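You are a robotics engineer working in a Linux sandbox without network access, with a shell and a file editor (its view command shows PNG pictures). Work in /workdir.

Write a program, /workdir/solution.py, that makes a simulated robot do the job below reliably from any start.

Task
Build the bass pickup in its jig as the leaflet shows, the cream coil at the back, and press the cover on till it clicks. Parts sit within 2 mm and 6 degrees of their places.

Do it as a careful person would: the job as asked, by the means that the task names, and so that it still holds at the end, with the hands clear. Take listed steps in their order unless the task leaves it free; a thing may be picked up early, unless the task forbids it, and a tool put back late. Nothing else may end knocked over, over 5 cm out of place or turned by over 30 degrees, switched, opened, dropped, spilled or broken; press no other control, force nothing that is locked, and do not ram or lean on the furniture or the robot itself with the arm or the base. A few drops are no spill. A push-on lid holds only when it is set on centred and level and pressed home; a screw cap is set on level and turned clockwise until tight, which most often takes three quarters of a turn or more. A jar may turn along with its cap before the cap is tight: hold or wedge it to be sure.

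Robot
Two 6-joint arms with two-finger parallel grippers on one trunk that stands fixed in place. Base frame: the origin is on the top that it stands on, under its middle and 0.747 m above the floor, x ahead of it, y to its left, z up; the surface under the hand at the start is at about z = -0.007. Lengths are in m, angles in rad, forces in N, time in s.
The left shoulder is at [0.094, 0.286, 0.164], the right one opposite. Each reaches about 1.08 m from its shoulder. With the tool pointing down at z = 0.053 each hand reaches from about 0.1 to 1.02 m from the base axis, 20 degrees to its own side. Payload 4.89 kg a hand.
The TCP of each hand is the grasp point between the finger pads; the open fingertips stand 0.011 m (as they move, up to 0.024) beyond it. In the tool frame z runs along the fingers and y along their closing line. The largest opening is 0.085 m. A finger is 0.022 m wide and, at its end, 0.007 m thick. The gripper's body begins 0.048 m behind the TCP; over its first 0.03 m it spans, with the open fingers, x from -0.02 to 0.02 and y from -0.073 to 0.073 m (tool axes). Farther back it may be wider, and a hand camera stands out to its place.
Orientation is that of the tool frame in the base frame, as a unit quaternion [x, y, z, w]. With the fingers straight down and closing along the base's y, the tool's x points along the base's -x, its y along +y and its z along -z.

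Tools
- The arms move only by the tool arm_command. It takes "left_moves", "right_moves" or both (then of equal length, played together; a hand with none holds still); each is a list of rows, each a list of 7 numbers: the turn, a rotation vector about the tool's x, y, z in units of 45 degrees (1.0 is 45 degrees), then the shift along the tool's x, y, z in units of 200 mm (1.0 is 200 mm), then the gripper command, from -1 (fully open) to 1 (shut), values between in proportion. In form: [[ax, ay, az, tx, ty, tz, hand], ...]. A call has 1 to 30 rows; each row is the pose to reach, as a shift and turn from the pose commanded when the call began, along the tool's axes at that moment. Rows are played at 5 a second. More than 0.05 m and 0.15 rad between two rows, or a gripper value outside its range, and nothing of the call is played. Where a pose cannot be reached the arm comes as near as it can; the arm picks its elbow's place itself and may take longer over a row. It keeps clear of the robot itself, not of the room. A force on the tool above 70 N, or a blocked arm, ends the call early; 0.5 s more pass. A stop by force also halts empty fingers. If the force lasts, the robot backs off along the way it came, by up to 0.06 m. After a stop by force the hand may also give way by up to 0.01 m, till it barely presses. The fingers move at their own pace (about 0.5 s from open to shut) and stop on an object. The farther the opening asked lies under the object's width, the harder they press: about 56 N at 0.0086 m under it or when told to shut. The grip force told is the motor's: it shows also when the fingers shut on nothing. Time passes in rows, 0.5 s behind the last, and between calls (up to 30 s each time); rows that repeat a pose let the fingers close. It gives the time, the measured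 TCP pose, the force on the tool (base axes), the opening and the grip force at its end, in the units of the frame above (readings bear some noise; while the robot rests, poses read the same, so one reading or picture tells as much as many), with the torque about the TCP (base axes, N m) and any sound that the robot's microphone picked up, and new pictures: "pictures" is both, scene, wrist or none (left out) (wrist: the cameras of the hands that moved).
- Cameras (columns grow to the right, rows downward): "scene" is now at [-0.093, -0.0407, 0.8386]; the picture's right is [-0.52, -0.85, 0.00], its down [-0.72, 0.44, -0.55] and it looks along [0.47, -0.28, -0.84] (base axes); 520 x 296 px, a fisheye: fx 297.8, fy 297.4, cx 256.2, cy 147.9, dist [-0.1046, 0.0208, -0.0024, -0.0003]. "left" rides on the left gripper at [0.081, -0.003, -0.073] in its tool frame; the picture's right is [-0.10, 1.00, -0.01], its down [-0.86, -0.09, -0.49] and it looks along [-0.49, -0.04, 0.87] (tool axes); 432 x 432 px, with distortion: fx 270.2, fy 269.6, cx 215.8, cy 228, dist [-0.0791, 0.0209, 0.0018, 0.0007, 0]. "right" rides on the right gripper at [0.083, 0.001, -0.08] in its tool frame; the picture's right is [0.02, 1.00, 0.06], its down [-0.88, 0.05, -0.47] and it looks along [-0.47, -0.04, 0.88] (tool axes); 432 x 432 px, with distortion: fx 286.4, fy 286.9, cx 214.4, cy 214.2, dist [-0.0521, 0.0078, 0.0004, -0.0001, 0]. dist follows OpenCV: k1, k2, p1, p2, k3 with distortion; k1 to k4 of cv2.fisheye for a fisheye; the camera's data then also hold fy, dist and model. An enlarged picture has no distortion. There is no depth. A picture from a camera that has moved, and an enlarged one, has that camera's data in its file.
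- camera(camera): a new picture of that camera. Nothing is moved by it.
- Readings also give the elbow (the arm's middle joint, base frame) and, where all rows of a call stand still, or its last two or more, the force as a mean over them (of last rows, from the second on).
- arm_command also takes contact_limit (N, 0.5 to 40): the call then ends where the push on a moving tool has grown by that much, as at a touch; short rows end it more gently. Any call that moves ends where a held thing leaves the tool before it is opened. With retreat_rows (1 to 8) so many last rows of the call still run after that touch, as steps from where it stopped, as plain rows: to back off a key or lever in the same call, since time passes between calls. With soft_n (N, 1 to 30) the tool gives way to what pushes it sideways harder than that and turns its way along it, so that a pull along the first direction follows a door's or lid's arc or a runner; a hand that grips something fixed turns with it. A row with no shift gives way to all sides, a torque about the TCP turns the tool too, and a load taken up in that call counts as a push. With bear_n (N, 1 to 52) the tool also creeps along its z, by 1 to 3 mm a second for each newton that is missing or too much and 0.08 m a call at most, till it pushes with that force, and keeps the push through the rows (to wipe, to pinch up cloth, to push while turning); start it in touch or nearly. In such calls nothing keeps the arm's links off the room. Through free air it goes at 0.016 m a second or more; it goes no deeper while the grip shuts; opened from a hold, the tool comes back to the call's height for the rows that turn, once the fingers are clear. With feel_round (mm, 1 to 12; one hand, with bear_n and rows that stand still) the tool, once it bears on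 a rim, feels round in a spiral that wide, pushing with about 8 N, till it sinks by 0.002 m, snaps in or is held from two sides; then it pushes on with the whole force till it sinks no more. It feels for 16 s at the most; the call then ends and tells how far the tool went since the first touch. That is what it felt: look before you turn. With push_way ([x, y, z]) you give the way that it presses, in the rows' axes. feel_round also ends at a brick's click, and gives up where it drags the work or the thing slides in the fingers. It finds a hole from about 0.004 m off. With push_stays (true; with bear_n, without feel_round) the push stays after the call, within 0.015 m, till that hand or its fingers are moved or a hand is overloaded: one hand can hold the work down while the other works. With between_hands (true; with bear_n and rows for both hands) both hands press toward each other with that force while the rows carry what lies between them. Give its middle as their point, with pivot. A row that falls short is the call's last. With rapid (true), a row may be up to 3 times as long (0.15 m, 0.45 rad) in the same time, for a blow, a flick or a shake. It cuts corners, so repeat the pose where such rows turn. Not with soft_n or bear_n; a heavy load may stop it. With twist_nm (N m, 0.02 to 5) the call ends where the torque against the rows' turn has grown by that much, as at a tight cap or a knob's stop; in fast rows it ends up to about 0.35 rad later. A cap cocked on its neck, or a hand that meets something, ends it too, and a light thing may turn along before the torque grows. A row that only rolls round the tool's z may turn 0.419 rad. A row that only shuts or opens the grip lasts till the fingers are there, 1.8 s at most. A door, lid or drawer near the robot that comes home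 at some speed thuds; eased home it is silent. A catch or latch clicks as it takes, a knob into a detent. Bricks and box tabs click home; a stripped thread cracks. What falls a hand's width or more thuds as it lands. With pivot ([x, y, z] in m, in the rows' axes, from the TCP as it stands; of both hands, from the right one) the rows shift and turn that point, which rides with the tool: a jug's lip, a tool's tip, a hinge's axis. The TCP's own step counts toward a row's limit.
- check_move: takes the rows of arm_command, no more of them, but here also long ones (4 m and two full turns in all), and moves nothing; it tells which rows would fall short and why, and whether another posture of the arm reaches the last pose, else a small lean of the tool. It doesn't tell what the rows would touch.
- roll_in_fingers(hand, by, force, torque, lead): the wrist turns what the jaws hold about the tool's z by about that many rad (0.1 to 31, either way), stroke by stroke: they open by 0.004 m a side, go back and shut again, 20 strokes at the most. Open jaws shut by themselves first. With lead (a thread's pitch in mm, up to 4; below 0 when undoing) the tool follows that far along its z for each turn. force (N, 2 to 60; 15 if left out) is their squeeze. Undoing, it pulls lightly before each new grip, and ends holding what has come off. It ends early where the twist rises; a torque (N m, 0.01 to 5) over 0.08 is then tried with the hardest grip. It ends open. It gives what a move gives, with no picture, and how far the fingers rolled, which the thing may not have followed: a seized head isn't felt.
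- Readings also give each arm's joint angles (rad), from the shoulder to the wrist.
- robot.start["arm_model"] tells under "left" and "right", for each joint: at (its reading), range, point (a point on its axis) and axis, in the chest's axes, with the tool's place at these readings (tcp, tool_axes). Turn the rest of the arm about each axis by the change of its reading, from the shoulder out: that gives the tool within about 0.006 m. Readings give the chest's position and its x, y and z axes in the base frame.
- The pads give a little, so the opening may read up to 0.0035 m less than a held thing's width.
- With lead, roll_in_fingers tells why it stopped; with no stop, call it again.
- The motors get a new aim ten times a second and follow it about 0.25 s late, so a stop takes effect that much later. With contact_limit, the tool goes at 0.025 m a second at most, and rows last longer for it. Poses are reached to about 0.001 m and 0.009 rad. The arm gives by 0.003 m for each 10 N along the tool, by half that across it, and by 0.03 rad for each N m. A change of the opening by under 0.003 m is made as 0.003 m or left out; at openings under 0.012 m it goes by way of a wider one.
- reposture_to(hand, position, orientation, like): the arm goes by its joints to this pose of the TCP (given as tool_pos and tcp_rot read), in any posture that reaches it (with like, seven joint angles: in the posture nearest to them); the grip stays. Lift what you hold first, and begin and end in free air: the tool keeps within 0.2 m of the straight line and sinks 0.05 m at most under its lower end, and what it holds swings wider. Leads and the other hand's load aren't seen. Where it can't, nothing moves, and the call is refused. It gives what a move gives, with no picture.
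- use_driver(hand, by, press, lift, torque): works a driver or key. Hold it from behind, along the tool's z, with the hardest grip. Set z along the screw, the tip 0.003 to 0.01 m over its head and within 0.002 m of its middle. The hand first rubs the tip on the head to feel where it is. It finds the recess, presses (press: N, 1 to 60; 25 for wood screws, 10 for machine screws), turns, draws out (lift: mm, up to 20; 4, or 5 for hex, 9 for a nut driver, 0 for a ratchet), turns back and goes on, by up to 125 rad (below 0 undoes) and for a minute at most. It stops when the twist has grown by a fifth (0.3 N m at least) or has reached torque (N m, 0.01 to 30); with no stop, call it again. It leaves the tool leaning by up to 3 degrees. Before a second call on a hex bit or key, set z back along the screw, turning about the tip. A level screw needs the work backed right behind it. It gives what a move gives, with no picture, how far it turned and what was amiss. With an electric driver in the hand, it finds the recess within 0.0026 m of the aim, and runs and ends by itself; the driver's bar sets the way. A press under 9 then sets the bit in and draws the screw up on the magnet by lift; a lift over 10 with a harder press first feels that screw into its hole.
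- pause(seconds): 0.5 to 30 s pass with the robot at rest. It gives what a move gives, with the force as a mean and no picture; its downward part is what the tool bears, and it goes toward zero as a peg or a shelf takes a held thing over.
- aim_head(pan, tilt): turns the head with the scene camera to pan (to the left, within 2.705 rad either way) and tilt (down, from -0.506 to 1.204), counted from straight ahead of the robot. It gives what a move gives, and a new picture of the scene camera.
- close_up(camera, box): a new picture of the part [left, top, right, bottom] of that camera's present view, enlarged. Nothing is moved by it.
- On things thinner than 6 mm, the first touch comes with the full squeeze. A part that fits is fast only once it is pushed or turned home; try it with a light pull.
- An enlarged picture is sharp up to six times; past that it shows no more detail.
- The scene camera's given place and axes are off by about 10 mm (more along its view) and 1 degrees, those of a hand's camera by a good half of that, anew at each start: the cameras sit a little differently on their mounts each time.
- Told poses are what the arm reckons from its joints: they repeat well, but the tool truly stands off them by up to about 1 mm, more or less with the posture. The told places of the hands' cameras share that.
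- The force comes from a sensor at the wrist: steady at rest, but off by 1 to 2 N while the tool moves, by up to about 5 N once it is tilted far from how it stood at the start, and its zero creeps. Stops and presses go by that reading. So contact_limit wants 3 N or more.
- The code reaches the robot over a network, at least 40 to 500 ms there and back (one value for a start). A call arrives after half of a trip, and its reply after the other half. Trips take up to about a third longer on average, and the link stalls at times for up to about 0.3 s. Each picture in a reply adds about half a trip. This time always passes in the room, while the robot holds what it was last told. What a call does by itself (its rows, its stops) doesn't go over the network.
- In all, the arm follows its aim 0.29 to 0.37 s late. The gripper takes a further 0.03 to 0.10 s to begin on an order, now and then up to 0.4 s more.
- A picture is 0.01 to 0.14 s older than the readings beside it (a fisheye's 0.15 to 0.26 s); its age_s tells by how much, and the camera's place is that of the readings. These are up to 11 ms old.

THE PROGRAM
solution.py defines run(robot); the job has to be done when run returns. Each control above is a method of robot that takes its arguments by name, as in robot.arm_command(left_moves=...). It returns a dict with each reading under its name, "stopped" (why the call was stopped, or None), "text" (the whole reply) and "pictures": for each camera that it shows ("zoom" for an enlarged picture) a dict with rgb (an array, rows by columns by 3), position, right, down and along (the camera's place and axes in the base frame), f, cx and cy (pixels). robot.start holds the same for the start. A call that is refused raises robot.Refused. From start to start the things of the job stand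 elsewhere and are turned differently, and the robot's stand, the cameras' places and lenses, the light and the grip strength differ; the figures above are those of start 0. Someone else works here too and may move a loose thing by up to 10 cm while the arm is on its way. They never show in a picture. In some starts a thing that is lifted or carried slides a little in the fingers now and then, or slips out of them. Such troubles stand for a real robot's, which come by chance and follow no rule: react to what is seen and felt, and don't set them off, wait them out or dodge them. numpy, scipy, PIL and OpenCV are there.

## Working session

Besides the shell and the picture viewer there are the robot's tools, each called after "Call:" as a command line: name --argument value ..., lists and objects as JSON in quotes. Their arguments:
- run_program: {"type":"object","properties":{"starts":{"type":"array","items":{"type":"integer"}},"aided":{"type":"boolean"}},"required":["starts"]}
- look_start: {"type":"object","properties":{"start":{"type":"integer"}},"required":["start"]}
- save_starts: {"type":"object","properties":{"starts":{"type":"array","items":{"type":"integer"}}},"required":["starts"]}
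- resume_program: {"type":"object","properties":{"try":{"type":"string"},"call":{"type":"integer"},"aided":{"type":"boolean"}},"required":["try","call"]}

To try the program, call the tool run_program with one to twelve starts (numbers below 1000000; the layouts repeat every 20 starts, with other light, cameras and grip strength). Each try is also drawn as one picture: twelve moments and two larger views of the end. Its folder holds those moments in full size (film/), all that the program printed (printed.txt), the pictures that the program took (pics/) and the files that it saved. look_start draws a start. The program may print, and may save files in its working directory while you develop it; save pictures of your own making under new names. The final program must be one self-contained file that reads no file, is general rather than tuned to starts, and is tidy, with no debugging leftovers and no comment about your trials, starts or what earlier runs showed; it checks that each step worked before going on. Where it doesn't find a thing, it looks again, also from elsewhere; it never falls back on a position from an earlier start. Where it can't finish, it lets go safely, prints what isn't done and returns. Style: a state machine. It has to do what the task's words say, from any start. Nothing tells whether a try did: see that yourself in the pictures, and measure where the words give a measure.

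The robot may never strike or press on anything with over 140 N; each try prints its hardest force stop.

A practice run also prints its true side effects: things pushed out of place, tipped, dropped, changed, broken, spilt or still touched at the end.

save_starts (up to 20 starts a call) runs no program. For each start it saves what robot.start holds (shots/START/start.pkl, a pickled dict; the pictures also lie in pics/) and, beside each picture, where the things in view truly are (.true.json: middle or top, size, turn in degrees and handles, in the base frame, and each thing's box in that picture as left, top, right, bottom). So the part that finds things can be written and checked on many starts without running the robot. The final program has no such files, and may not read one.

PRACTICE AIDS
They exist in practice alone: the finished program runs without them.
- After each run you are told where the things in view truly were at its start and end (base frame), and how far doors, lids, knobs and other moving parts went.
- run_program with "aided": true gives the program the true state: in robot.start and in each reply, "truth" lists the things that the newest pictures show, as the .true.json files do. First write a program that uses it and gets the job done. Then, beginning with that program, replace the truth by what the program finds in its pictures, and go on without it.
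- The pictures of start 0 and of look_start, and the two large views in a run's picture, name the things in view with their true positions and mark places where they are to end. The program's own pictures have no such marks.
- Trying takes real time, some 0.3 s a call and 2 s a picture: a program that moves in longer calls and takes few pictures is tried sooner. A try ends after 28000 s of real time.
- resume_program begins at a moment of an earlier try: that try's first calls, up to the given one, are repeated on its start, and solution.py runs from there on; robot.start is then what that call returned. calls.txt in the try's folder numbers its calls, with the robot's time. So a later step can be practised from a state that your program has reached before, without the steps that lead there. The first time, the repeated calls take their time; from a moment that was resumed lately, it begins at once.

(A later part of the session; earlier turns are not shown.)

```bash
cd /workdir/dev && python build.py final && python lint.py; sed -n 1,480p /workdir/solution.py
```

```text
1760 lines
undefined set()
"""Builds the bass pickup in its jig: magnet, cream coil, black coil, eight poles, cover.

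The head camera tells roughly where things lie. The hand cameras, calibrated on the jig, measure
each part by fitting its edges: before the grasp, in the fingers and in its seat.
Lengths are in mm and angles in rad. A pose is a 4 x 4 matrix, in the base frame unless told.
"""
from collections import Counter
from contextlib import suppress
from dataclasses import dataclass
from itertools import product

import cv2
import numpy as np
from numpy.linalg import inv, norm
from scipy import fft, ndimage
from scipy.optimize import least_squares
from scipy.spatial.transform import Rotation

PI = np.pi
SIGNS = (-1, 1)


# ---------------------------------------------------------------- poses

def shift(x=0.0, y=0.0, z=0.0):
    pose = np.eye(4)
    pose[:3, 3] = x, y, z
    return pose


def turn(x=0.0, y=0.0, z=0.0):
    pose = np.eye(4)
    pose[:3, :3] = cv2.Rodrigues(np.array([x, y, z], float))[0]
    return pose


def pose_of(place, rotation):
    pose = shift(*place)
    pose[:3, :3] = rotation[:3, :3]
    return pose


def step_pose(step):
    """The pose of six numbers: a shift and a rotation vector."""
    return pose_of(step[:3], turn(*step[3:]))


def pose_step(pose):
    return np.r_[pose[:3, 3], Rotation.from_matrix(pose[:3, :3]).as_rotvec()]


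def apply(pose, points):
    return np.asarray(points) @ pose[:3, :3].T + pose[:3, 3]


def place(pose):
    return pose[:3, 3]


def apart(first, second):
    """The distance between two poses, seen from above."""
    return norm(first[:2, 3] - second[:2, 3])


def at_height(pose, z):
    return shift(z=z - pose[2, 3]) @ pose


def heading(pose):
    """The turn of a pose about the vertical, told by its y axis."""
    return np.arctan2(-pose[0, 1], pose[1, 1])


def levelled(pose):
    return shift(*place(pose)) @ turn(z=heading(pose))


def wrap(angle):
    return (angle + PI) % (2 * PI) - PI


DOWN = turn(y=PI)


# ---------------------------------------------------------------- shapes

def segment(start, end, density=2.2):
    """Edge samples along a line, as rows of point and tangent."""
    start, way = np.array(start, float), np.subtract(end, start)
    count = max(2, round(density * np.sqrt(norm(way))))
    shares = (np.arange(count)[:, None] + 1) / (count + 1)
    return np.hstack([start + shares * way, np.tile(way / norm(way), (count, 1))])


def rectangle(x0, x1, y0, y1, z):
    corners = [(x0, y0, z), (x1, y0, z), (x1, y1, z), (x0, y1, z)]
    return np.vstack([segment(corners[i - 1], corners[i]) for i in range(4)])


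def circle(x, z, radius, count):
    angles = (np.arange(count) + 0.5) * 2 * PI / count
    cos, sin, zero = np.cos(angles), np.sin(angles), np.zeros(count)
    return np.c_[x + radius * cos, radius * sin, z + zero, -sin, cos, zero]


def cuboid(x, y, z):
    """The twelve edges of a block with these half sizes."""
    uprights = [segment((a * x, b * y, -z), (a * x, b * y, z)) for a, b in product(SIGNS, SIGNS)]
    return [rectangle(-x, x, -y, y, z), rectangle(-x, x, -y, y, -z), *uprights]


def blocks_of(*spans):
    """Blocks as low and high corners, from spans (x0, x1, y0, y1, z0, z1)."""
    return np.sort(np.array(spans, float).reshape(-1, 3, 2), axis=2).transpose(0, 2, 1)


def hidden(points, eye, blocks):
    """Which points have one of the blocks between them and the eye."""
    rays = (eye - points)[:, None] + 1e-9
    low = (blocks[:, 0] + 0.05 - points[:, None]) / rays
    high = (blocks[:, 1] - 0.05 - points[:, None]) / rays
    enter, leave = np.minimum(low, high).max(axis=2), np.maximum(low, high).min(axis=2)
    return ((enter < leave) & (leave > 0)).any(axis=1)


def block_distance(points, blocks):
    """Each point's distance from the nearest block, negative inside one."""
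    beyond = np.maximum(blocks[:, 0] - points[:, None], points[:, None] - blocks[:, 1])
    return (norm(np.maximum(beyond, 0), axis=2) + np.minimum(beyond.max(axis=2), 0)).min(axis=1)


class Shape:
    """A rigid thing's edges, the blocks that fill it, and spots that show its colour."""

    def __init__(self, scale, edges, blocks, spots, bevel=0.0, relief=5.0):
        self.edges = np.vstack(edges) * [scale, scale, scale, 1, 1, 1]
        self.blocks = blocks * scale
        self.spots = np.array(spots, float) * scale
        self.half = self.blocks[0, 1] + bevel    # rounded edges make it look smaller than it is
        self.relief = relief                     # how deep its plan reaches below its top

    def edge_on(self, eye):
        """Whether its top is seen at a grazing angle from a point of the shape's own frame."""
        return abs(eye[2]) - self.half[2] < 0.4 * norm(eye)

    def within_rim(self, points):
        return (np.abs(points[:, :2]) < self.half[:2] - 1).all(axis=1)

    def outline(self, eye):
        """The edges that show to the eye."""
        crowded = self.within_rim(self.edges) & self.edge_on(eye)
        return self.edges[~(crowded | hidden(self.edges[:, :3], eye, self.blocks))]

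    def shown_spots(self, eye):
        """Those on its top, or on its flank if it is seen edge-on."""
        spots = self.spots[self.within_rim(self.spots) != self.edge_on(eye)]
        return spots[~hidden(spots, eye, self.blocks)]

    def rise(self, pose):
        """How far it reaches above and below its middle in this pose."""
        return np.abs(pose[2, :3]) @ self.half

    def plan(self, rest):
        """The uppermost edges of the shape as it rests, and their height over its middle."""
        edges = self.outline(rest[2, :3] * 1e4)
        points, tangents = apply(rest, edges[:, :3]), apply(rest, edges[:, 3:])
        level = np.abs(tangents[:, 2]) < 0.9
        keep = level & (points[:, 2] > points[level, 2].max() - self.relief)
        return points[keep], tangents[keep], np.median(points[keep, 2])

    def attitudes(self):
        """The tilts against the line of sight that it may have after a fall."""
        return [turn(y=0.2 * pitch) @ turn(x=0.16 * roll) for pitch, roll in product(range(-4, 5), range(-12, 13))]


class Pole(Shape):
    """A steel rod along its z axis, chamfered at both ends."""

    def __init__(self, scale):
        rings = [circle(0, end * z, radius, 24) for end in SIGNS for z, radius in ((12, 3.53), (10.9, 4.5))]
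        spots = list(product((-1.5, 0, 1.5), (-1.5, 0, 1.5), (-12, 12)))
        super().__init__(scale, rings, blocks_of((-4.5, 4.5, -4.5, 4.5, -12, 12)), spots)

    def outline(self, eye):
        radius, end = self.half[0], self.half[2] - 1
        points, off_axis = self.edges[:, :3], norm(eye[:2])
        near_end = np.sign(points[:, 2]) * (eye[2] - points[:, 2]) > 0
        near_side = points[:, :2] @ eye[:2] > radius ** 2
        past_chamfer = (np.abs(points[:, 2]) < end + 0.5) | (off_axis > 1.5 * abs(eye[2]))
        edges = [self.edges[near_end | (near_side & past_chamfer)][::1 + (off_axis > abs(eye[2]))]]
        if off_axis > 0.15 * abs(eye[2]):
            for side in SIGNS:
                angle = np.arctan2(eye[1], eye[0]) + side * np.arccos(radius / max(off_axis, radius))
                x, y = radius * np.cos(angle), radius * np.sin(angle)
                edges.append(segment((x, y, -end), (x, y, end), 5.5 * off_axis / norm(eye)))
        return np.vstack(edges)

    def plan(self, rest):
        """Lying, it shows streaks of light all along."""
        if rest[2, 2] > 0.7:
            return super().plan(rest)
        radius, _, half = self.half
        lines = [segment((1 - half, y, 0), (half - 1, y, 0)) for y in np.linspace(-radius, radius, 7)]
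        lines += [segment((end * half, -radius, 0), (end * half, radius, 0), 5) for end in SIGNS]
        return *np.hsplit(np.vstack(lines), 2), 0.0

    def attitudes(self):
        return [turn(y=pitch) for pitch in np.arange(-1.5, 1.6, 0.2)]


def is_lying_pole(shape, pose):
    return isinstance(shape, Pole) and abs(pose[2, 2]) < 0.7


def magnet_shape(scale):
    x, y, z = 35.67, 5.46, 3.42
    spots = [(u, *spot) for u in range(-30, 31, 10) for spot in ((0, z), (0, -z), (y, 0), (-y, 0))]
    return Shape(scale, cuboid(x, y, z), blocks_of((-x, x, -y, y, -z, z)), spots, bevel=0.2)


def coil_shape(scale):
    x, y, z = 40.62, 10.55, 6.5
    edges = cuboid(x, y, z)
    for face in SIGNS:
        edges.append(rectangle(-x, x, -y, y, face * (z - 1.5)))
        edges += [circle(u, face * z, 4.77, 16) for u in POLE_PLACES]
        edges += [circle(end * 36.5, face * z, 1.66, 6) for end in SIGNS]
    spots = [(u, side * v, w) for u, side, (v, w) in product(range(-36, 37, 18), SIGNS, ((6, z), (6, -z), (y, 0)))]
    return Shape(scale, edges, blocks_of((-x, x, -y, y, -z, z)), spots)


def cover_shape(scale):
    x, y, z = 44.33, 25.1, 11.8
    slots = [rectangle(-32.6, 32.6, side * 5.6, side * 17.0, z) for side in SIGNS]
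    spots = [(u, *spot) for u in range(-30, 31, 15) for spot in ((0, z), (21, z), (-21, z), (y, 0), (-y, 0))]
    return Shape(scale, cuboid(x, y, z) + slots, blocks_of((-x, x, -y, y, -z, z)), spots)


def jig_shape(scale):
    """The jig with the base plate in it. Origin: the plate's top; y points to the back."""
    edges = [rectangle(-x, x, -y, y, z) for x, y, z in
             ((49.5, 27.8, 1), (57.3, 35.6, 1), (57.3, 35.6, -3.3), (65.9, 44.1, -3.3), (65.9, 44.1, BOARD_TOP))]
    spans = [(-65.9, 65.9, -44.1, 44.1, BOARD_TOP, -3.3), (-49.5, 49.5, -27.8, 27.8, -4, 0)]
    for a in SIGNS:
        spans += [(a * 49.5, a * 57.3, -35.6, 35.6, -4, 1), (-57.3, 57.3, a * 27.8, a * 35.6, -4, 1),
                  (a * 36.6, a * 41.1, -7, 7, 0, SADDLE_TOP)]
        for z in (0, SADDLE_TOP):
            edges += [segment((a * x, -y, z), (a * x, y, z)) for x, y in ((36.6, 6.4), (41.1, 21.66))]
        for b in SIGNS:
            spans.append((a * 33, a * 41.1, b * 6.4, b * 21.66, 0, SADDLE_TOP))
            corners = [(a * x, b * y) for x, y in ((36.6, 6.4), (33, 6.4), (33, 21.66), (41.1, 21.66))]
            for i, z in product(range(3), (0, SADDLE_TOP)):
                edges.append(segment((*corners[i], z), (*corners[i + 1], z)))
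    return Shape(scale, edges, blocks_of(*spans), [(45.5, y, 1) for y in (12, 15, 18)], relief=12.0)


POLE_PLACES = (-27, -9, 9, 27)
SADDLE_TOP = 7.07
BOARD_TOP = -13.9


# ---------------------------------------------------------------- pictures and edge fitting

def camera_pose(picture):
    axes = np.array([picture["right"], picture["down"], picture["along"]]).T
    return pose_of(np.array(picture["position"]) * 1000, Rotation.from_matrix(axes).as_matrix())


def zoom_box(picture, point, field):
    """The square of a camera's plain picture that shows so many mm round a point of the camera's frame."""
    lens = np.array([[picture["f"], 0, picture["cx"]], [0, picture.get("fy", picture["f"]), picture["cy"]], [0, 0, 1]])
    project = cv2.fisheye.projectPoints if picture.get("model") == "fisheye" else cv2.projectPoints
    distortion = np.array(picture.get("dist", np.zeros(4)), float)
    middle = project(point.reshape(1, 1, 3), np.zeros(3), np.zeros(3), lens, distortion)[0].ravel()
    size = np.array(picture["rgb"].shape[1::-1])
    half = int(min(picture["f"] * field / 2 / norm(point), size.min() / 2))
    middle = np.clip(middle, half, size - half).astype(int)
    return [int(value) for value in (*(middle - half), *(middle + half))]


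def sample(image, pixels):
    pixels = pixels.astype(np.float32)
    return cv2.remap(image, pixels[..., 0], pixels[..., 1], cv2.INTER_LINEAR, borderMode=cv2.BORDER_REPLICATE)


def edge_field(image, valid=None):
    """Per pixel the cosine and sine of twice the gradient's angle, faded out where there is only grain."""
    gx, gy = cv2.Sobel(image, -1, 1, 0), cv2.Sobel(image, -1, 0, 1)
    xx, yy, xy = (np.einsum("ijk,ijk->ij", a, b) for a, b in ((gx, gx), (gy, gy), (gx, gy)))
    energy = xx + yy
    grain = 4 * np.median(energy if valid is None else energy[valid]) + 1e-4
    return np.dstack([xx - yy, 2 * xy]) / (energy + grain)[..., None]


def doubled(normals):
    return np.stack([normals[..., 0] ** 2 - normals[..., 1] ** 2, 2 * normals[..., 0] * normals[..., 1]], axis=-1)


class View:
    """An enlarged picture with its camera, and the things (pose, blocks) known to stand in its way."""

    def __init__(self, picture, correction, screens=()):
        self.told = camera_pose(picture)
        self.camera = self.told @ correction
        self.focal, self.middle = picture["f"], np.array([picture["cx"], picture["cy"]])
        self.image = cv2.GaussianBlur(np.log(picture["rgb"].astype(np.float32) + 25), (0, 0), 0.8)
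        self.field = edge_field(self.image)
        tones = self.image[::4, ::4].reshape(-1, 3)
        greenest = tones[np.argsort(tones[:, 0] - tones[:, 1])[:len(tones) // 8]]
        self.brightness = np.median(greenest.mean(axis=1))    # that of the board, if it shows
        self.screens = list(screens)

    def project(self, points):
        local = apply(inv(self.camera), points)
        return local[..., :2] / np.maximum(local[..., 2:], 1) * self.focal + self.middle

    def frames(self, pixels):
        return ((pixels > 3) & (pixels < np.array(self.image.shape[1::-1]) - 4)).all(axis=-1)

    def shows(self, points):
        shown = self.frames(self.project(points))
        for pose, blocks in self.screens:
            shown &= ~hidden(apply(inv(pose), points), place(inv(pose) @ self.camera), blocks)
        return shown

    def pixels_per_mm(self, pose):
        return self.focal / max((inv(self.camera) @ pose)[2, 3], 1)

    def outline(self, shape, pose):
        edges = shape.outline(place(inv(pose) @ self.camera))
        return edges[self.shows(apply(pose, edges[:, :3]))]

    def trace(self, edges, poses):
        """The pixels and normals of edge samples, for one pose or a stack of them."""
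        axes, origins = np.swapaxes(poses[..., :3, :3], -1, -2), poses[..., None, :3, 3]
        pixels = self.project(edges[:, :3] @ axes + origins)
        along = self.project((edges[:, :3] + 0.1 * edges[:, 3:]) @ axes + origins) - pixels
        return pixels, along[..., ::-1] * [-1, 1] / (norm(along, axis=-1, keepdims=True) + 1e-9)

    def nearest_edges(self, pixels, normals, reach):
        """How far along each normal the likeliest edge lies, and how clear it is (0 to 1)."""
        steps = np.arange(-np.ceil(reach) - 1, np.ceil(reach) + 1.1, 0.5)
        lines = pixels[:, None] + steps[:, None] * normals[:, None]
        sideways = (normals[:, ::-1] * [1, -1])[:, None]
        profile = np.mean([sample(self.image, lines + k * sideways) for k in (-1.5, 0, 1.5)], axis=0)
        profile = np.exp(profile - profile.mean(axis=1, keepdims=True))    # the logarithm would shift a blurred edge
        slope = norm(profile[:, 2:] - profile[:, :-2], axis=2)
        before, here, after = slope[:, :-2], slope[:, 1:-1], slope[:, 2:]
        merit = ((here > before) & (here >= after)) * here * np.exp(-(steps[2:-2] / reach) ** 2)
        best = np.arange(len(pixels)), merit.argmax(axis=1)
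        bend = np.minimum(before[best] - 2 * here[best] + after[best], -1e-9)
        offsets = steps[2:-2][best[1]] + np.clip(0.25 * (before[best] - after[best]) / bend, -0.5, 0.5)
        found = sample(self.field, (pixels + offsets[:, None] * normals)[None])[0]
        return offsets, np.maximum((found * doubled(normals)).sum(axis=1), 0) * (merit[best] > 0)

    def tone(self, shape, pose):
        """A thing's colour as the logarithm of red, green and blue; None if it doesn't show."""
        spots = apply(pose, shape.shown_spots(place(inv(pose) @ self.camera)))
        spots = spots[self.shows(spots)]
        return np.median(sample(self.image, self.project(spots)[None])[0], axis=0) if len(spots) else None


def central_view(views, pose):
    return min(views, key=lambda view: np.abs(view.project(place(pose)) - len(view.image) / 2).max())


def shine(view, pole, pose):
    """By how much a standing pole's upper face outshines its rim all round, as it does for the head camera."""
    rings = np.array([apply(pose, circle(0, pole.half[2], radius, 16)[:, :3]) for radius in (0.5, 2.2, 4.2, 5.5)])
    tones = sample(view.image, view.project(rings)).mean(axis=2)
    return np.sort(tones[:2].min(axis=0) - tones[2:].min(axis=0))[2]


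def streak(view, poses):
    """For a stack of poses of a lying pole, by how much the light along it outshines its flanks and its ends."""
    eye = place(inv(poses[0]) @ view.camera)
    section = ((0, -6), (1, -4.3), (4, -2), (4.5, 0), (4, 2), (1, 4.3), (0, 6))
    points = [(x, y, z) for z in (-14.5, -12.5, -9, -4.5, 0, 4.5, 9, 12.5, 14.5) for x, y in section]
    points = apply(turn(z=np.arctan2(eye[1], eye[0])), points)
    points = points @ np.swapaxes(poses[:, :3, :3], 1, 2) + poses[:, None, :3, 3]
    tones = sample(view.image, view.project(points)).min(axis=2).reshape(len(poses), -1, len(section))
    light = tones[..., 2:-2].max(axis=2)
    flanks = [light[:, 2:-2] - tones[:, 2:-2, rim].min(axis=2) for rim in ([0, 1], [-1, -2])]
    ends = [light[:, inner] - tones[:, rim].max(axis=2).min(axis=1) for inner, rim in ((2, [0, 1]), (-3, [-1, -2]))]
    return np.min([np.sort(np.hstack(flanks))[:, 2], *ends], axis=0)


def outlines(views, shape, pose):
    """The views that show a fair share of a thing, each with the edges that it shows."""
    pairs = [(view, view.outline(shape, pose)) for view in views]
    least = 36 if is_lying_pole(shape, pose) else max(20, 0.08 * len(shape.edges))
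    return [(view, edges) for view, edges in pairs if len(edges) >= least]


def agreement(views, shape, pose):
    """The share of a thing's edges that the pictures bear out (0 to 1). A lying pole's streak counts too."""
    marks = []
    for view, edges in outlines(views, shape, pose):
        slack = max(0.8, 0.25 * view.pixels_per_mm(pose))
        offsets, clearness = view.nearest_edges(*view.trace(edges, pose), 2 * slack)
        matches = clearness * np.exp(-0.5 * (offsets / slack) ** 2)
        if is_lying_pole(shape, pose):
            matches = 0.5 * matches + np.clip(1.5 * streak(view, pose[None]), 0, 0.45)
        marks.extend(matches)
    return float(np.mean(marks)) if marks else 0.0


def refine(views, shape, pose, spread, reaches=(1.5, 1.0, 0.6, 0.4), prior=None):
    """Draws a pose onto the pictures' edges. The spread tells how far it may be from the prior, in its own axes."""
    prior, stiffness = pose if prior is None else prior, np.diag(1 / np.square(spread))
    for reach in reaches:
        slopes, misses, weights, widths = [], [], [], []
        for view, edges in outlines(views, shape, pose):
            pixels, normals = view.trace(edges, pose)
            span = max(2.0, reach * view.pixels_per_mm(pose))
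            offsets, clearness = view.nearest_edges(pixels, normals, span)
            nudged = np.array([view.project(apply(pose, edges[:, :3] + 0.01 * axis)) for axis in np.eye(3)])
            gains = ((nudged - pixels) * normals).sum(axis=2).T / 0.01
            slopes.extend(np.hstack([gains, np.cross(edges[:, :3], gains)]))
            misses.extend(offsets)
            weights.extend(clearness)
            widths.extend([span / 4] * len(edges))
        if not slopes:
            break
        slopes, step, drift = np.array(slopes), np.zeros(6), pose_step(inv(prior) @ pose)
        for _ in range(6):
            weighted = slopes.T * (weights / (1 + ((misses - slopes @ step) / widths) ** 2))
            step = np.linalg.solve(weighted @ slopes + stiffness, weighted @ misses - stiffness @ drift)
        pose = pose @ step_pose(step)
    return pose


def best_fit(views, shape, guesses, spread, tries=6, prior=None):
    """Refines the likeliest of many guessed poses; gives the best pose and its agreement."""
    guesses = np.array(guesses)
    marks = np.zeros(len(guesses))
    for view, edges in outlines(views, shape, guesses[0]):
        pixels, normals = view.trace(edges, guesses)
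        field = cv2.GaussianBlur(view.field, (0, 0), max(0.7, 0.5 * view.pixels_per_mm(guesses[0])))
        marks += ((sample(field, pixels) * doubled(normals)).sum(axis=2) * view.frames(pixels)).mean(axis=1)
        if is_lying_pole(shape, guesses[0]):
            marks += 2 * streak(view, guesses)
    starts = distinct(shape, guesses[np.r_[0, np.argsort(-marks)]], 1.5, 1 + tries)
    poses = [refine(views, shape, start, spread, prior=prior) for start in starts]
    return max(((pose, agreement(views, shape, pose)) for pose in poses), key=lambda fit: fit[1])


def field_spectrum(field):
    return fft.fft2(cv2.GaussianBlur(field, (0, 0), 0.7).view(np.complex64)[..., 0])


def correlate(spectrum, points, tangents, yaw):
    """How well edges, given along rows and columns and turned by the yaw, match a field at each of its cells."""
    cells = np.round(apply(turn(z=yaw), points)[:, :2]).astype(int) % spectrum.shape
    pattern = np.zeros(spectrum.shape, np.complex64)
    np.add.at(pattern, tuple(cells.T), np.exp(-2j * (np.arctan2(tangents[:, 1], tangents[:, 0]) + yaw)))
    return fft.ifft2(spectrum * fft.fft2(pattern).conj()).real / len(points)


def scan(views, shape, rest, middle, reach, cell, yaws, count):
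    """Slides a resting shape's plan over a level area; gives the poses where it matches best."""
    points, tangents, lift = shape.plan(rest)
    margin = norm(points[:, :2], axis=1).max() + 2
    size = [fft.next_fast_len(int(2 * (half + margin) / cell)) for half in np.broadcast_to(reach, 2)]
    offsets = (np.moveaxis(np.indices(size), 0, -1) - np.array(size) / 2) * cell
    plane = np.dstack([offsets, np.full(size, lift)]) + middle
    field = np.zeros((*size, 2), np.float32)
    for view in views:
        pixels = view.project(plane)
        valid = view.frames(pixels)
        if valid.any():
            blur = 0.35 * cell * view.pixels_per_mm(shift(*middle))
            field[valid] = edge_field(sample(cv2.GaussianBlur(view.image, (0, 0), blur), pixels), valid)[valid]
    spectrum = field_spectrum(field)
    best, best_yaw = np.full(size, -1.0), np.zeros(size)
    for yaw in yaws:
        marks = correlate(spectrum, points / cell, tangents, yaw)
        best_yaw[marks > best] = yaw
        best = np.maximum(best, marks)
    best[(np.abs(offsets) > reach).any(axis=2)] = -1
```

```bash
sed -n 481,945p /workdir/solution.py
```

```text
    peaks = np.argwhere((best == ndimage.maximum_filter(best, int(6 / cell) | 1)) & (best > 0.15))
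    peaks = sorted(map(tuple, peaks), key=lambda peak: -best[peak])[:count]
    return [shift(*middle) @ shift(*offsets[peak]) @ turn(z=best_yaw[peak]) @ rest for peak in peaks]


def rummage(view, shape, middle, reach, count):
    """Slides a shape's outline over a view in every attitude; gives the poses where it matches best."""
    eye, cell = place(view.camera), 0.6 + shape.half.max() / 40
    distance = norm(eye - middle)
    sight = pose_of(eye, Rotation.align_vectors(eye - middle, (0, 0, 1))[0].as_matrix())
    size = fft.next_fast_len(int(2 * (reach + shape.half.max()) / cell))
    offsets = (np.moveaxis(np.indices((size, size)), 0, -1) - size / 2) * cell
    pixels = view.project(apply(sight, np.dstack([offsets, np.full((size, size), -distance)])))
    image = cv2.GaussianBlur(view.image, (0, 0), 0.35 * cell * view.focal / distance)
    spectrum = field_spectrum(edge_field(sample(image, pixels), view.frames(pixels)) * view.frames(pixels)[..., None])
    wedges = np.flatnonzero(norm(offsets, axis=2) < reach)
    offsets = offsets.reshape(-1, 2)
    wedges, found = np.array_split(wedges[np.argsort(np.arctan2(*offsets[wedges].T))], 6), []
    for depth, attitude in product(distance * np.array([0.94, 1, 1.06]), shape.attitudes()):
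        pose = shift(z=-depth) @ attitude
        edges = shape.outline(place(inv(pose)))
        near, far = (apply(pose, edges[:, :3] + step * edges[:, 3:]) for step in (0, 0.1))
        points, ahead = (-distance / cell * ends / ends[:, 2:] for ends in (near, far))
        for yaw in np.arange(0, PI, 1.8 * cell / shape.half.max()):
            marks = correlate(spectrum, points, ahead - points, yaw).ravel()
            found += [(marks[peak], peak, yaw, pose) for peak in (wedge[marks[wedge].argmax()] for wedge in wedges)]
    bearings = np.arctan(offsets / distance)
    return [sight @ turn(bearings[peak, 1], -bearings[peak, 0]) @ turn(z=yaw) @ pose
            for _, peak, yaw, pose in sorted(found, key=lambda match: -match[0])[:count]]


def distinct(shape, poses, distance, count):
    """The first so many of the poses that differ from each other by at least the distance."""
    poses, picks = np.array(poses), []
    corners = np.array(list(product(*shape.blocks[0].T, [1])))
    while len(poses) and len(picks) < count:
        picks.append(poses[0])
        poses = poses[norm((poses - poses[0]) @ corners.T, axis=1).max(axis=1) > distance]
    return picks


# ---------------------------------------------------------------- arms

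WRIST_BACK, WRIST_LINK, SHOULDER_OFFSET = 242, 100, 133
MOST_ROLL = 2.85
WIDE_OPEN = 85.0
SCATTER = 0.3    # of where a move ends about its aim
PARK_HEIGHT, PARK_RADIUS, PARK_BEARING = 360, 430, 2.0


def fingertip(opening):
    """How far the fingertips stand beyond the TCP."""
    return np.interp(opening, (0, 9, 20.5, 35, 50.6, 68, 85), (24.15, 24.45, 24.65, 23.6, 21.15, 17.1, 11.1))


def hand_blocks(opening):
    """What of the hand hides things from its camera, in the tool frame."""
    tip, inner = fingertip(opening), opening / 2 - 0.3
    spans = [(-38, 38, -75, 75, -140, -50)]
    for side in SIGNS:
        spans += [(-12, 12, side * inner, side * (inner + 9), tip - 38, tip + 0.7),
                  (-14, 14, side * (inner + 2), side * (inner + 22), tip - 50, tip - 18),
                  (-20, 20, side * (inner + 5), side * 75, -80, tip - 42)]
    return blocks_of(*spans)


def finger_points(opening):
    """Points all over the fingers but for their last few mm, which may come close to the ground."""
    tip = fingertip(opening)
    return np.array([(x, side * (opening / 2 + y), tip - back)
                     for back, thickness in ((3, 7.5), (6, 12), (13, 12.5), (20, 13), (30, 18), (42, 28))
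                     for x, y, side in product(np.linspace(-11, 11, 5), (0, thickness / 2, thickness), SIGNS)])


HAND_BALLS = np.array([(0, -52, -55, 24), (0, 52, -55, 24), (0, 0, -95, 44), (0, 0, -135, 48), (0, 0, -190, 50),
                       (0, 0, -WRIST_BACK, 65), (85, 0, -90, 36)], float)


class Arm:
    """One arm with its gripper and hand camera."""

    def __init__(self, robot, side):
        self.robot, self.side = robot, side
        self.outward = 1 if side == "left" else -1
        self.base = (np.array(robot.start["arm_model"][side]["point"][0]) + robot.start["chest position"]) * 1000
        self.clicked = False           # whether a click has been heard
        self.read(robot.start)
        self.aim = self.pose           # the commanded pose, which the rows of a call start from
        self.doubt = SCATTER ** 2      # the variance of its place
        self.width = WIDE_OPEN
        self.lens = robot.start["pictures"][side]
        self.mount = inv(self.pose) @ camera_pose(self.lens)
        self.correction = np.eye(4)
        self.calibrated = False
        self.jig_height = None

    def read(self, reply):
        rotation = Rotation.from_quat(reply[f"{self.side}_tcp_rot"]).as_matrix()
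        self.pose = pose_of(np.array(reply[f"{self.side}_tool_pos"]) * 1000, rotation)
        self.opening = reply[f"{self.side}_opening"] * 1000
        self.clicked |= any(sound in str(reply.get("heard")) for sound in ("snap", "click"))

    def pan(self, pose):
        """The bearing of the plane that the arm folds in."""
        x, y, _ = apply(pose, (0, 0, -WRIST_BACK)) - self.base
        return np.arctan2(y, x) + self.outward * np.arcsin(min(SHOULDER_OFFSET / np.hypot(x, y), 1))

    def roll(self, pose):
        """About how far the last joint is turned from the middle of its range."""
        return wrap(heading(pose) - self.pan(pose))

    def may_reach(self, pose):
        """A quick test of the last joint's range and of the nearness to the arm's own base."""
        return abs(self.roll(pose)) < MOST_ROLL and norm((apply(pose, (0, 0, -WRIST_BACK)) - self.base)[:2]) > 220

    def balls(self, pose):
        """Balls (x, y, z, radius) that enclose the hand's body, its camera and the wrist."""
        pan = self.pan(pose)
        across = np.array([-np.sin(pan), np.cos(pan), 0])
        back = np.cross(across, pose[:3, 2])
        knee = apply(pose, (0, 0, -WRIST_BACK)) + WRIST_LINK * back / norm(back)
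        return np.vstack([np.c_[apply(pose, HAND_BALLS[:, :3]), HAND_BALLS[:, 3]],
                          (*knee, 70), (*knee + self.outward * SHOULDER_OFFSET * across, 70)])

    def path(self, goals, stride):
        """Poses on straight lines through the goals, turning the way that the last joint can go."""
        poses = [self.aim]
        for goal in goals:
            start = poses[-1]
            first, last = (self.pan(end) + self.roll(end) for end in (start, goal))
            level = turn(z=-first) @ start
            tilt = pose_step(inv(level) @ turn(z=-last) @ goal)[3:]
            way = place(goal) - place(start)
            count = int(max(norm(way) / stride, (abs(last - first) + norm(tilt)) / 0.14)) + 1
            for share in np.arange(1, count + 1) / count:
                rotation = turn(z=first + share * (last - first)) @ level @ turn(*share * tilt)
                poses.append(pose_of(place(start) + share * way, rotation))
        return poses[1:]

    def rows(self, poses):
        steps = [pose_step(inv(self.aim) @ pose) for pose in poses]
        grip = float(np.clip(1 - 2 * self.width / WIDE_OPEN, -1, 1))
        return {f"{self.side}_moves": [np.r_[step[3:] / (PI / 4), step[:3] / 200, grip].tolist() for step in steps]}

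    def command(self, poses, **options):
        """Plays one call; tells whether the tool got to its last pose."""
        reply = self.robot.arm_command(**self.rows(poses), **options)
        self.read(reply)
        self.follow(poses, reply["stopped"])
        miss = pose_step(inv(poses[-1]) @ self.pose)
        return not reply["stopped"] and norm(miss[:3]) < 5 and norm(miss[3:]) < 0.05

    def follow(self, poses, stopped):
        """Keeps track of the commanded pose, weighing what was asked against what is measured."""
        goal, way = poses[-1], place(poses[-1]) - place(self.aim)
        if stopped:
            goal = min(poses, key=lambda pose: norm(place(pose) - place(self.pose)))
            goal = shift(*way * (way @ (place(self.pose) - place(goal))) / (way @ way + 1e-9)) @ goal
        miss, turned = pose_step(inv(goal) @ self.pose), norm(pose_step(inv(self.aim) @ goal)[3:])
        if norm(miss[:3]) > 2.5 or norm(miss[3:]) > 0.025:
            goal, self.doubt = self.pose, SCATTER ** 2
        elif norm(way) > 1:
            self.doubt += (0.002 * norm(way)) ** 2 + 0.001
            gain = self.doubt / (self.doubt + SCATTER ** 2)
            goal = goal @ step_pose(np.r_[gain * miss[:3], 0.1 * (turned > 0.02) * miss[3:]])
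            self.doubt *= 1 - gain
        self.aim = goal

    def move(self, *goals, stride=40, **options):
        """Goes through the goals; tells whether the tool got to the last one."""
        poses = self.path(goals, stride)
        return all(self.command(poses[i:i + 20], **options) for i in range(0, len(poses), 20))

    def can_reach(self, *goals):
        poses = self.path(goals, 40)
        corners = [len(self.path(goals[:i + 1], 40)) - 1 for i in range(len(goals))]
        picks = np.union1d(corners, np.linspace(0, len(poses) - 1, 30 - len(goals)).astype(int))
        try:
            return "every row is in reach" in self.robot.check_move(**self.rows([poses[i] for i in picks]))["text"]
        except self.robot.Refused:
            return False

    def grip(self, width):
        self.width = width
        self.command([self.aim] * 3)

    def feel_round(self, force):
        """Lets what it holds find the hole on whose rim it stands."""
        self.command([self.aim] * 3, bear_n=force, feel_round=2)
        self.aim, self.doubt = self.pose, SCATTER ** 2

    def rise_to(self, z, stride=40):
        return self.pose[2, 3] >= z or self.move(at_height(self.aim, z), stride=stride)

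    def swing(self, x, y):
        """Goes round its own base, high over everything, to above a place."""
        self.rise_to(PARK_HEIGHT)
        ends = [place(self.pose)[:2] - self.base[:2], (x, y) - self.base[:2]]
        radii = np.linspace(*(norm(end) for end in ends), 9)
        bearings = np.linspace(*(np.arctan2(end[1], end[0]) for end in ends), 9)
        rolls = np.linspace(self.roll(self.pose), 0, 9)
        goals = []
        for radius, bearing, roll in list(zip(radii, bearings, rolls))[1:]:
            spot = shift(*self.base[:2], PARK_HEIGHT) @ shift(radius * np.cos(bearing), radius * np.sin(bearing))
            goals.append(spot @ turn(z=self.pan(spot @ DOWN) + roll) @ DOWN)
        return self.move(*goals, stride=48)

    def park(self):
        bearing = self.outward * PARK_BEARING
        return self.swing(*self.base[:2] + PARK_RADIUS * np.array([np.cos(bearing), np.sin(bearing)]))

    def look(self, point, field, screens=()):
        """An enlarged view of so many mm round a point."""
        box = zoom_box(self.lens, apply(inv(self.pose @ self.mount @ self.correction), point), field)
        picture = self.robot.close_up(camera=self.side, box=box)["pictures"]["zoom"]
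        return View(picture, self.correction, [(self.pose, hand_blocks(self.opening)), *screens])


# ---------------------------------------------------------------- the kit and the bench

FLAT = np.eye(4)
LYING = turn(y=PI / 2)
LYING_NUDGES = np.array([shift(0, y, z) @ turn(x=yaw)
                         for y, z, yaw in product(range(-3, 4), range(-5, 6), (-0.1, 0, 0.1))])
ANY_WAY = (5, 5, 5, 0.15, 0.15, 0.15)    # the spread of a part that has fallen
SURE = 0.53    # the agreement at which a hand camera's fit is believed


@dataclass(eq=False)
class Kind:
    """A sort of part and how it is handled."""
    name: str
    shape: Shape
    brightness: tuple    # range of its log brightness against the board's
    redness: tuple       # range of its log red against green
    tint: float          # the most that its log red, green and blue differ
    depth: float         # how far the fingertips reach below its top
    proud: float         # how far its top stands, seated, over what lies under the fingertips
    entry: float         # how high over its seat it first meets the assembly
    guided: float        # below this height over its seat it can only go home
    squeeze: float = 8   # how far under its width the fingers are told to go
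    push: float = 5      # the force at which lowering it ends
    wound: bool = False
    snaps: bool = False

    @property
    def is_pole(self):
        return isinstance(self.shape, Pole)

    @property
    def field(self):
        return 60 if self.is_pole else 125

    def has_colour(self, view, pose):
        """Whether it has its colour there. A lying pole mirrors any, and a coil's flank shows the copper."""
        if is_lying_pole(self.shape, pose):
            return True
        tone = view.tone(self.shape, pose)
        if tone is not None and self.wound and self.shape.edge_on(place(inv(pose) @ view.camera)):
            return tone[0] - tone[1] > 0.25
        return (tone is not None and self.redness[0] < tone[0] - tone[1] < self.redness[1] and np.ptp(tone) < self.tint
                and self.brightness[0] < tone.mean() - view.brightness < self.brightness[1])

    def mark(self, view, pose):
        """How much it looks as if one rested there."""
        mark = agreement([view], self.shape, pose)
        if self.is_pole and not is_lying_pole(self.shape, pose):
            mark += np.clip(shine(view, self.shape, pose), -0.03, 0.25)
        return mark

    def fit(self, views, guesses):
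        """The fallen thing that several views show near one of the guessed poses, marked mostly by the worst view."""
        def mark(pose):
            marks = [self.mark(view, pose) * self.has_colour(view, pose) for view in views]
            return (np.mean(marks) + min(marks)) / 2

        poses = [refine(views, self.shape, best_fit(views, self.shape, guesses, ANY_WAY, 2)[0], ANY_WAY)]
        if self.is_pole:
            level = tidied(self.shape, poses[0])
            nudges = LYING_NUDGES if is_lying_pole(self.shape, level) else [FLAT]
            guesses = [shift(z=z) @ level @ nudge for z, nudge in product(range(-3, 4), nudges)]
            poses.append(best_fit(views, self.shape, [level] + guesses, level_spread(level, 1), 3)[0])
        pose = poses[0] if mark(poses[0]) > mark(poses[-1]) + 0.1 else poses[-1]
        return Thing(self, tidied(self.shape, pose), mark(pose), fallen=True)


@dataclass(eq=False)
class Thing:
    kind: Kind
    pose: np.ndarray
    mark: float
    likely: bool = True
    fallen: bool = False

    @property
    def upright(self):
        return self.pose[2, 2] > 0.7

    @property
    def askew(self):
        return self.pose[2, 2] < 0.9998 and not self.kind.is_pole


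@dataclass(eq=False)
class Step:
    """A part to be put into a seat, given in the jig's frame or in that of the step that holds it."""
    name: str
    kind: Kind
    offset: np.ndarray
    holder: object = None
    done: bool = False

    @property
    def seat(self):
        return self.holder.seat @ self.offset if self.holder else self.offset


def leaflet_steps(scale):
    """The leaflet's steps in their order, for a kit of this size."""
    coil = coil_shape(scale)
    magnet = Kind("magnet", magnet_shape(scale), brightness=(-3, 0.15), redness=(-0.3, 0.3), tint=0.35,
                  depth=5.5, proud=7, entry=7.1, guided=2, squeeze=13, push=4)
    cream = Kind("cream coil", coil, brightness=(0, 3), redness=(-0.3, 0.35), tint=0.6,
                 depth=7, proud=13, entry=5.8, guided=2, wound=True)
    black = Kind("black coil", coil, brightness=(-3, 0.15), redness=(-0.3, 0.35), tint=0.45,
                 depth=4.1, proud=0, entry=13, guided=5.1, wound=True)
    pole = Kind("pole", Pole(scale), brightness=(-0.7, 3), redness=(-0.27, 0.2), tint=0.36,
                depth=9, proud=3.8, entry=20, guided=15, push=8)
    cover = Kind("cover", cover_shape(scale), brightness=(-3, 3), redness=(0.3, 3), tint=3,
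                 depth=11, proud=22, entry=20, guided=4, squeeze=6, snaps=True)
    steps = [Step("magnet", magnet, shift(z=magnet.shape.half[2]))]
    coil_height = SADDLE_TOP * scale + coil.half[2]
    pole_height = pole.shape.half[2] - coil_height
    coils = [Step(kind.name, kind, shift(0, side * 11.27 * scale, coil_height))
             for kind, side in ((cream, 1), (black, -1))]
    poles = [Step(f"pole {number} of the {holder.name}", pole, shift(x * scale, 0, pole_height), holder)
             for holder in coils for number, x in enumerate(POLE_PLACES, 1)]
    return steps + coils + poles + [Step("cover", cover, shift(z=cover.shape.half[2]))]


class Bench:
    """What is known of the kit's board, of the assembly in the jig and of the parts that lie about."""

    def __init__(self, pose, scale):
        self.pose = self.jig = pose
        self.scale = scale
        self.steps = leaflet_steps(scale)
        self.loose = []
        table = BOARD_TOP - 11.7
        self.fixtures = scale * blocks_of(
            (-2000, 2000, -2000, 2000, table - 200, table),
            (-303, 303, -114, 197, table, BOARD_TOP),
            (103.6, 264.6, -57.6, 37.2, table, BOARD_TOP + 7),
            *[(x - 3, x + 3, -80, -52, table, BOARD_TOP + 6.6) for x in (-204.3, -155)])
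        self.rack_holes = scale * np.array(list(product(127.2 + 37.9 * np.arange(4), (-38.6, 18.2))))
        leaning = pose @ shift(0, 205 * scale, table * scale) @ turn(x=-0.45)
        self.leaflet = leaning, blocks_of((-300, 300, 0, 200, 0, 305))
        self.refresh()

    def refresh(self):
        """Joins the jig and all that is seated in it into one shape."""
        self.assembly = shape = jig_shape(self.scale)
        for step in self.steps:
            if step.done:
                part = step.kind.shape
                shape.blocks = np.vstack([shape.blocks, part.blocks + place(step.seat) + [[0.3], [-0.3]]])
                if not step.kind.is_pole:
                    edges = np.hstack([apply(step.seat, part.edges[:, :3]), part.edges[:, 3:]])
                    shape.edges = np.vstack([shape.edges, edges])
        self.solids = np.vstack([self.fixtures, shape.blocks])

    @property
    def screens(self):
        """What may hide a loose part from a camera."""
        return [(self.jig, self.assembly.blocks), (self.pose, self.fixtures[2:3] - [[0, 0, 0], [0, 0, 1]])]

    @property
    def board_top(self):
        return self.pose[2, 3] + BOARD_TOP * self.scale

    def ground(self, points):
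        """The height of the highest fixed thing under each point."""
        local = apply(inv(self.pose), points)[:, None, :2]
        under = ((local >= self.solids[:, 0, :2]) & (local <= self.solids[:, 1, :2])).all(axis=2)
        return self.pose[2, 3] + np.where(under, self.solids[:, 1, 2], -np.inf).max(axis=1)

    def settle(self, shape, pose, eye):
        """Slides a pose along the line of sight to where the shape rests on what is under it."""
        sight = (place(pose) - eye) / (pose[2, 3] - eye[2])
        feet = apply(pose, np.linspace(-0.8, 0.8, 17)[:, None] * shape.half * (shape.half == shape.half.max()))
        bottom = pose[2, 3] - shape.rise(pose)
        levels = np.unique(self.solids[:, 1, 2]) + self.pose[2, 3]
        level = max(level for level in levels if self.ground(feet + sight * (level - bottom)).max() > level - 0.01)
        sunk = apply(inv(self.pose), place(pose) + sight * (self.board_top - bottom))
        if isinstance(shape, Pole) and pose[2, 2] > 0.95 and norm(self.rack_holes - sunk[:2], axis=1).min() < 4:
            level = self.board_top
        return shift(*sight * (level - bottom)) @ pose

    def is_taken(self, seen, things=(), view=None):
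        """Whether a sighting lies within a seated part or one of these things, or is only such a pole's gleam."""
        top = place(seen.pose) + (0, 0, seen.kind.shape.rise(seen.pose))
        for owner in *things, *(Thing(step.kind, self.jig @ step.seat, 1) for step in self.steps if step.done):
            points = [place(seen.pose) + (0, 0, 2)]
            if view and owner.kind.is_pole and seen.kind.is_pole and seen.upright:
                sight = top - place(view.camera)
                points.append(top + sight * (owner.pose[2, 3] + owner.kind.shape.rise(owner.pose) - top[2]) / sight[2])
            if block_distance(apply(inv(owner.pose), points), owner.kind.shape.blocks).min() < 2.5:
                return True
        return False

    def sightings(self, views, kind, middle, reach, count):
        """Where parts of a kind seem to rest in an area, the likeliest first."""
        shape, found = kind.shape, []
        for rest in (FLAT, LYING) if kind.is_pole else (FLAT,):
            yaws = np.arange(0, PI, 0.06) if not kind.is_pole else [0] if rest is FLAT else np.arange(0, PI, 0.13)
            cell = 1.2 if not kind.is_pole else 0.7 if rest is FLAT else 1.0
            centre = np.add(middle, (0, 0, shape.rise(rest)))
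            tried = 0
            for guess in scan(views, shape, rest, centre, reach, cell, yaws, 10 * count):
                view = central_view(views, guess)
                if tried < count and kind.has_colour(view, guess):
                    tried += 1
                    guess = self.settle(shape, guess, place(view.camera))
                    pose = refine([view], shape, guess, level_spread(guess))
                    if rest is LYING:
                        pose, _ = best_fit([view], shape, [guess, *guess @ LYING_NUDGES], level_spread(guess), 2)
                    found.append(Thing(kind, pose, kind.mark(view, pose)))
        return sorted(found, key=lambda thing: -thing.mark)

    def fallen(self, views, kind, middle, reach):
        """Fits of a part in any attitude that all the views agree on, leaving out the known things."""
        shape, others = kind.shape, [thing for thing in self.loose if thing.likely]
        for view in views:
            level = [thing.pose for thing in self.sightings([view], kind, middle, reach, 12)]
            rough = [pose for pose in rummage(view, shape, middle, reach, 8000) if kind.has_colour(view, pose)]
            rough = [refine([view], shape, pose, ANY_WAY, (3, 2, 1, 0.6)) for pose in distinct(shape, rough, 4, 250)]
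            rough = [pose for pose in level + rough if not self.is_taken(Thing(kind, pose, 0), others)]
            for pose in distinct(shape, sorted(rough, key=lambda pose: -kind.mark(view, pose)), 3, 20):
                fit = kind.fit(views, along_sight(pose, view, np.r_[0, -0.12:0.12:0.004]))
                gaps = self.distances(apply(fit.pose, shape.edges[:, :3]))
                if gaps.min() < 6 and np.quantile(gaps, 0.1) > -3 - 4 * kind.is_pole and not self.is_taken(fit, others):
                    yield fit

    def distances(self, points, ignored=None):
        """How far each point is from everything but one thing."""
        solids = [(self.pose, self.solids), self.leaflet]
        solids += [(thing.pose, thing.kind.shape.blocks)
                   for thing in self.loose if thing.likely and thing is not ignored]
        return np.min([block_distance(apply(inv(frame), points), blocks) for frame, blocks in solids], axis=0)

    def clearance(self, arm, pose, opening, ignored=None):
        """How far a hand in this pose stays from everything but one thing."""
        balls = np.vstack([np.pad(apply(pose, finger_points(opening)), ((0, 0), (0, 1))), arm.balls(pose)])
        return (self.distances(balls[:, :3], ignored) - balls[:, 3]).min()

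    def free_spots(self, radius):
        """Places on the bare board with nothing within the radius."""
        ring = np.vstack([circle(0, 0, share * radius, 16)[:, :3] for share in (0.3, 0.65, 1)])
        for x, y in product(range(-270, 271, 30), range(-80, 161, 30)):
            spot = self.pose @ shift(x, y, BOARD_TOP * self.scale)
            if np.allclose(self.ground(apply(spot, ring)), self.board_top) and all(
                    block_distance(place(inv(thing.pose) @ spot)[None], thing.kind.shape.blocks)[0] > radius
                    for thing in self.loose):
                yield spot
```

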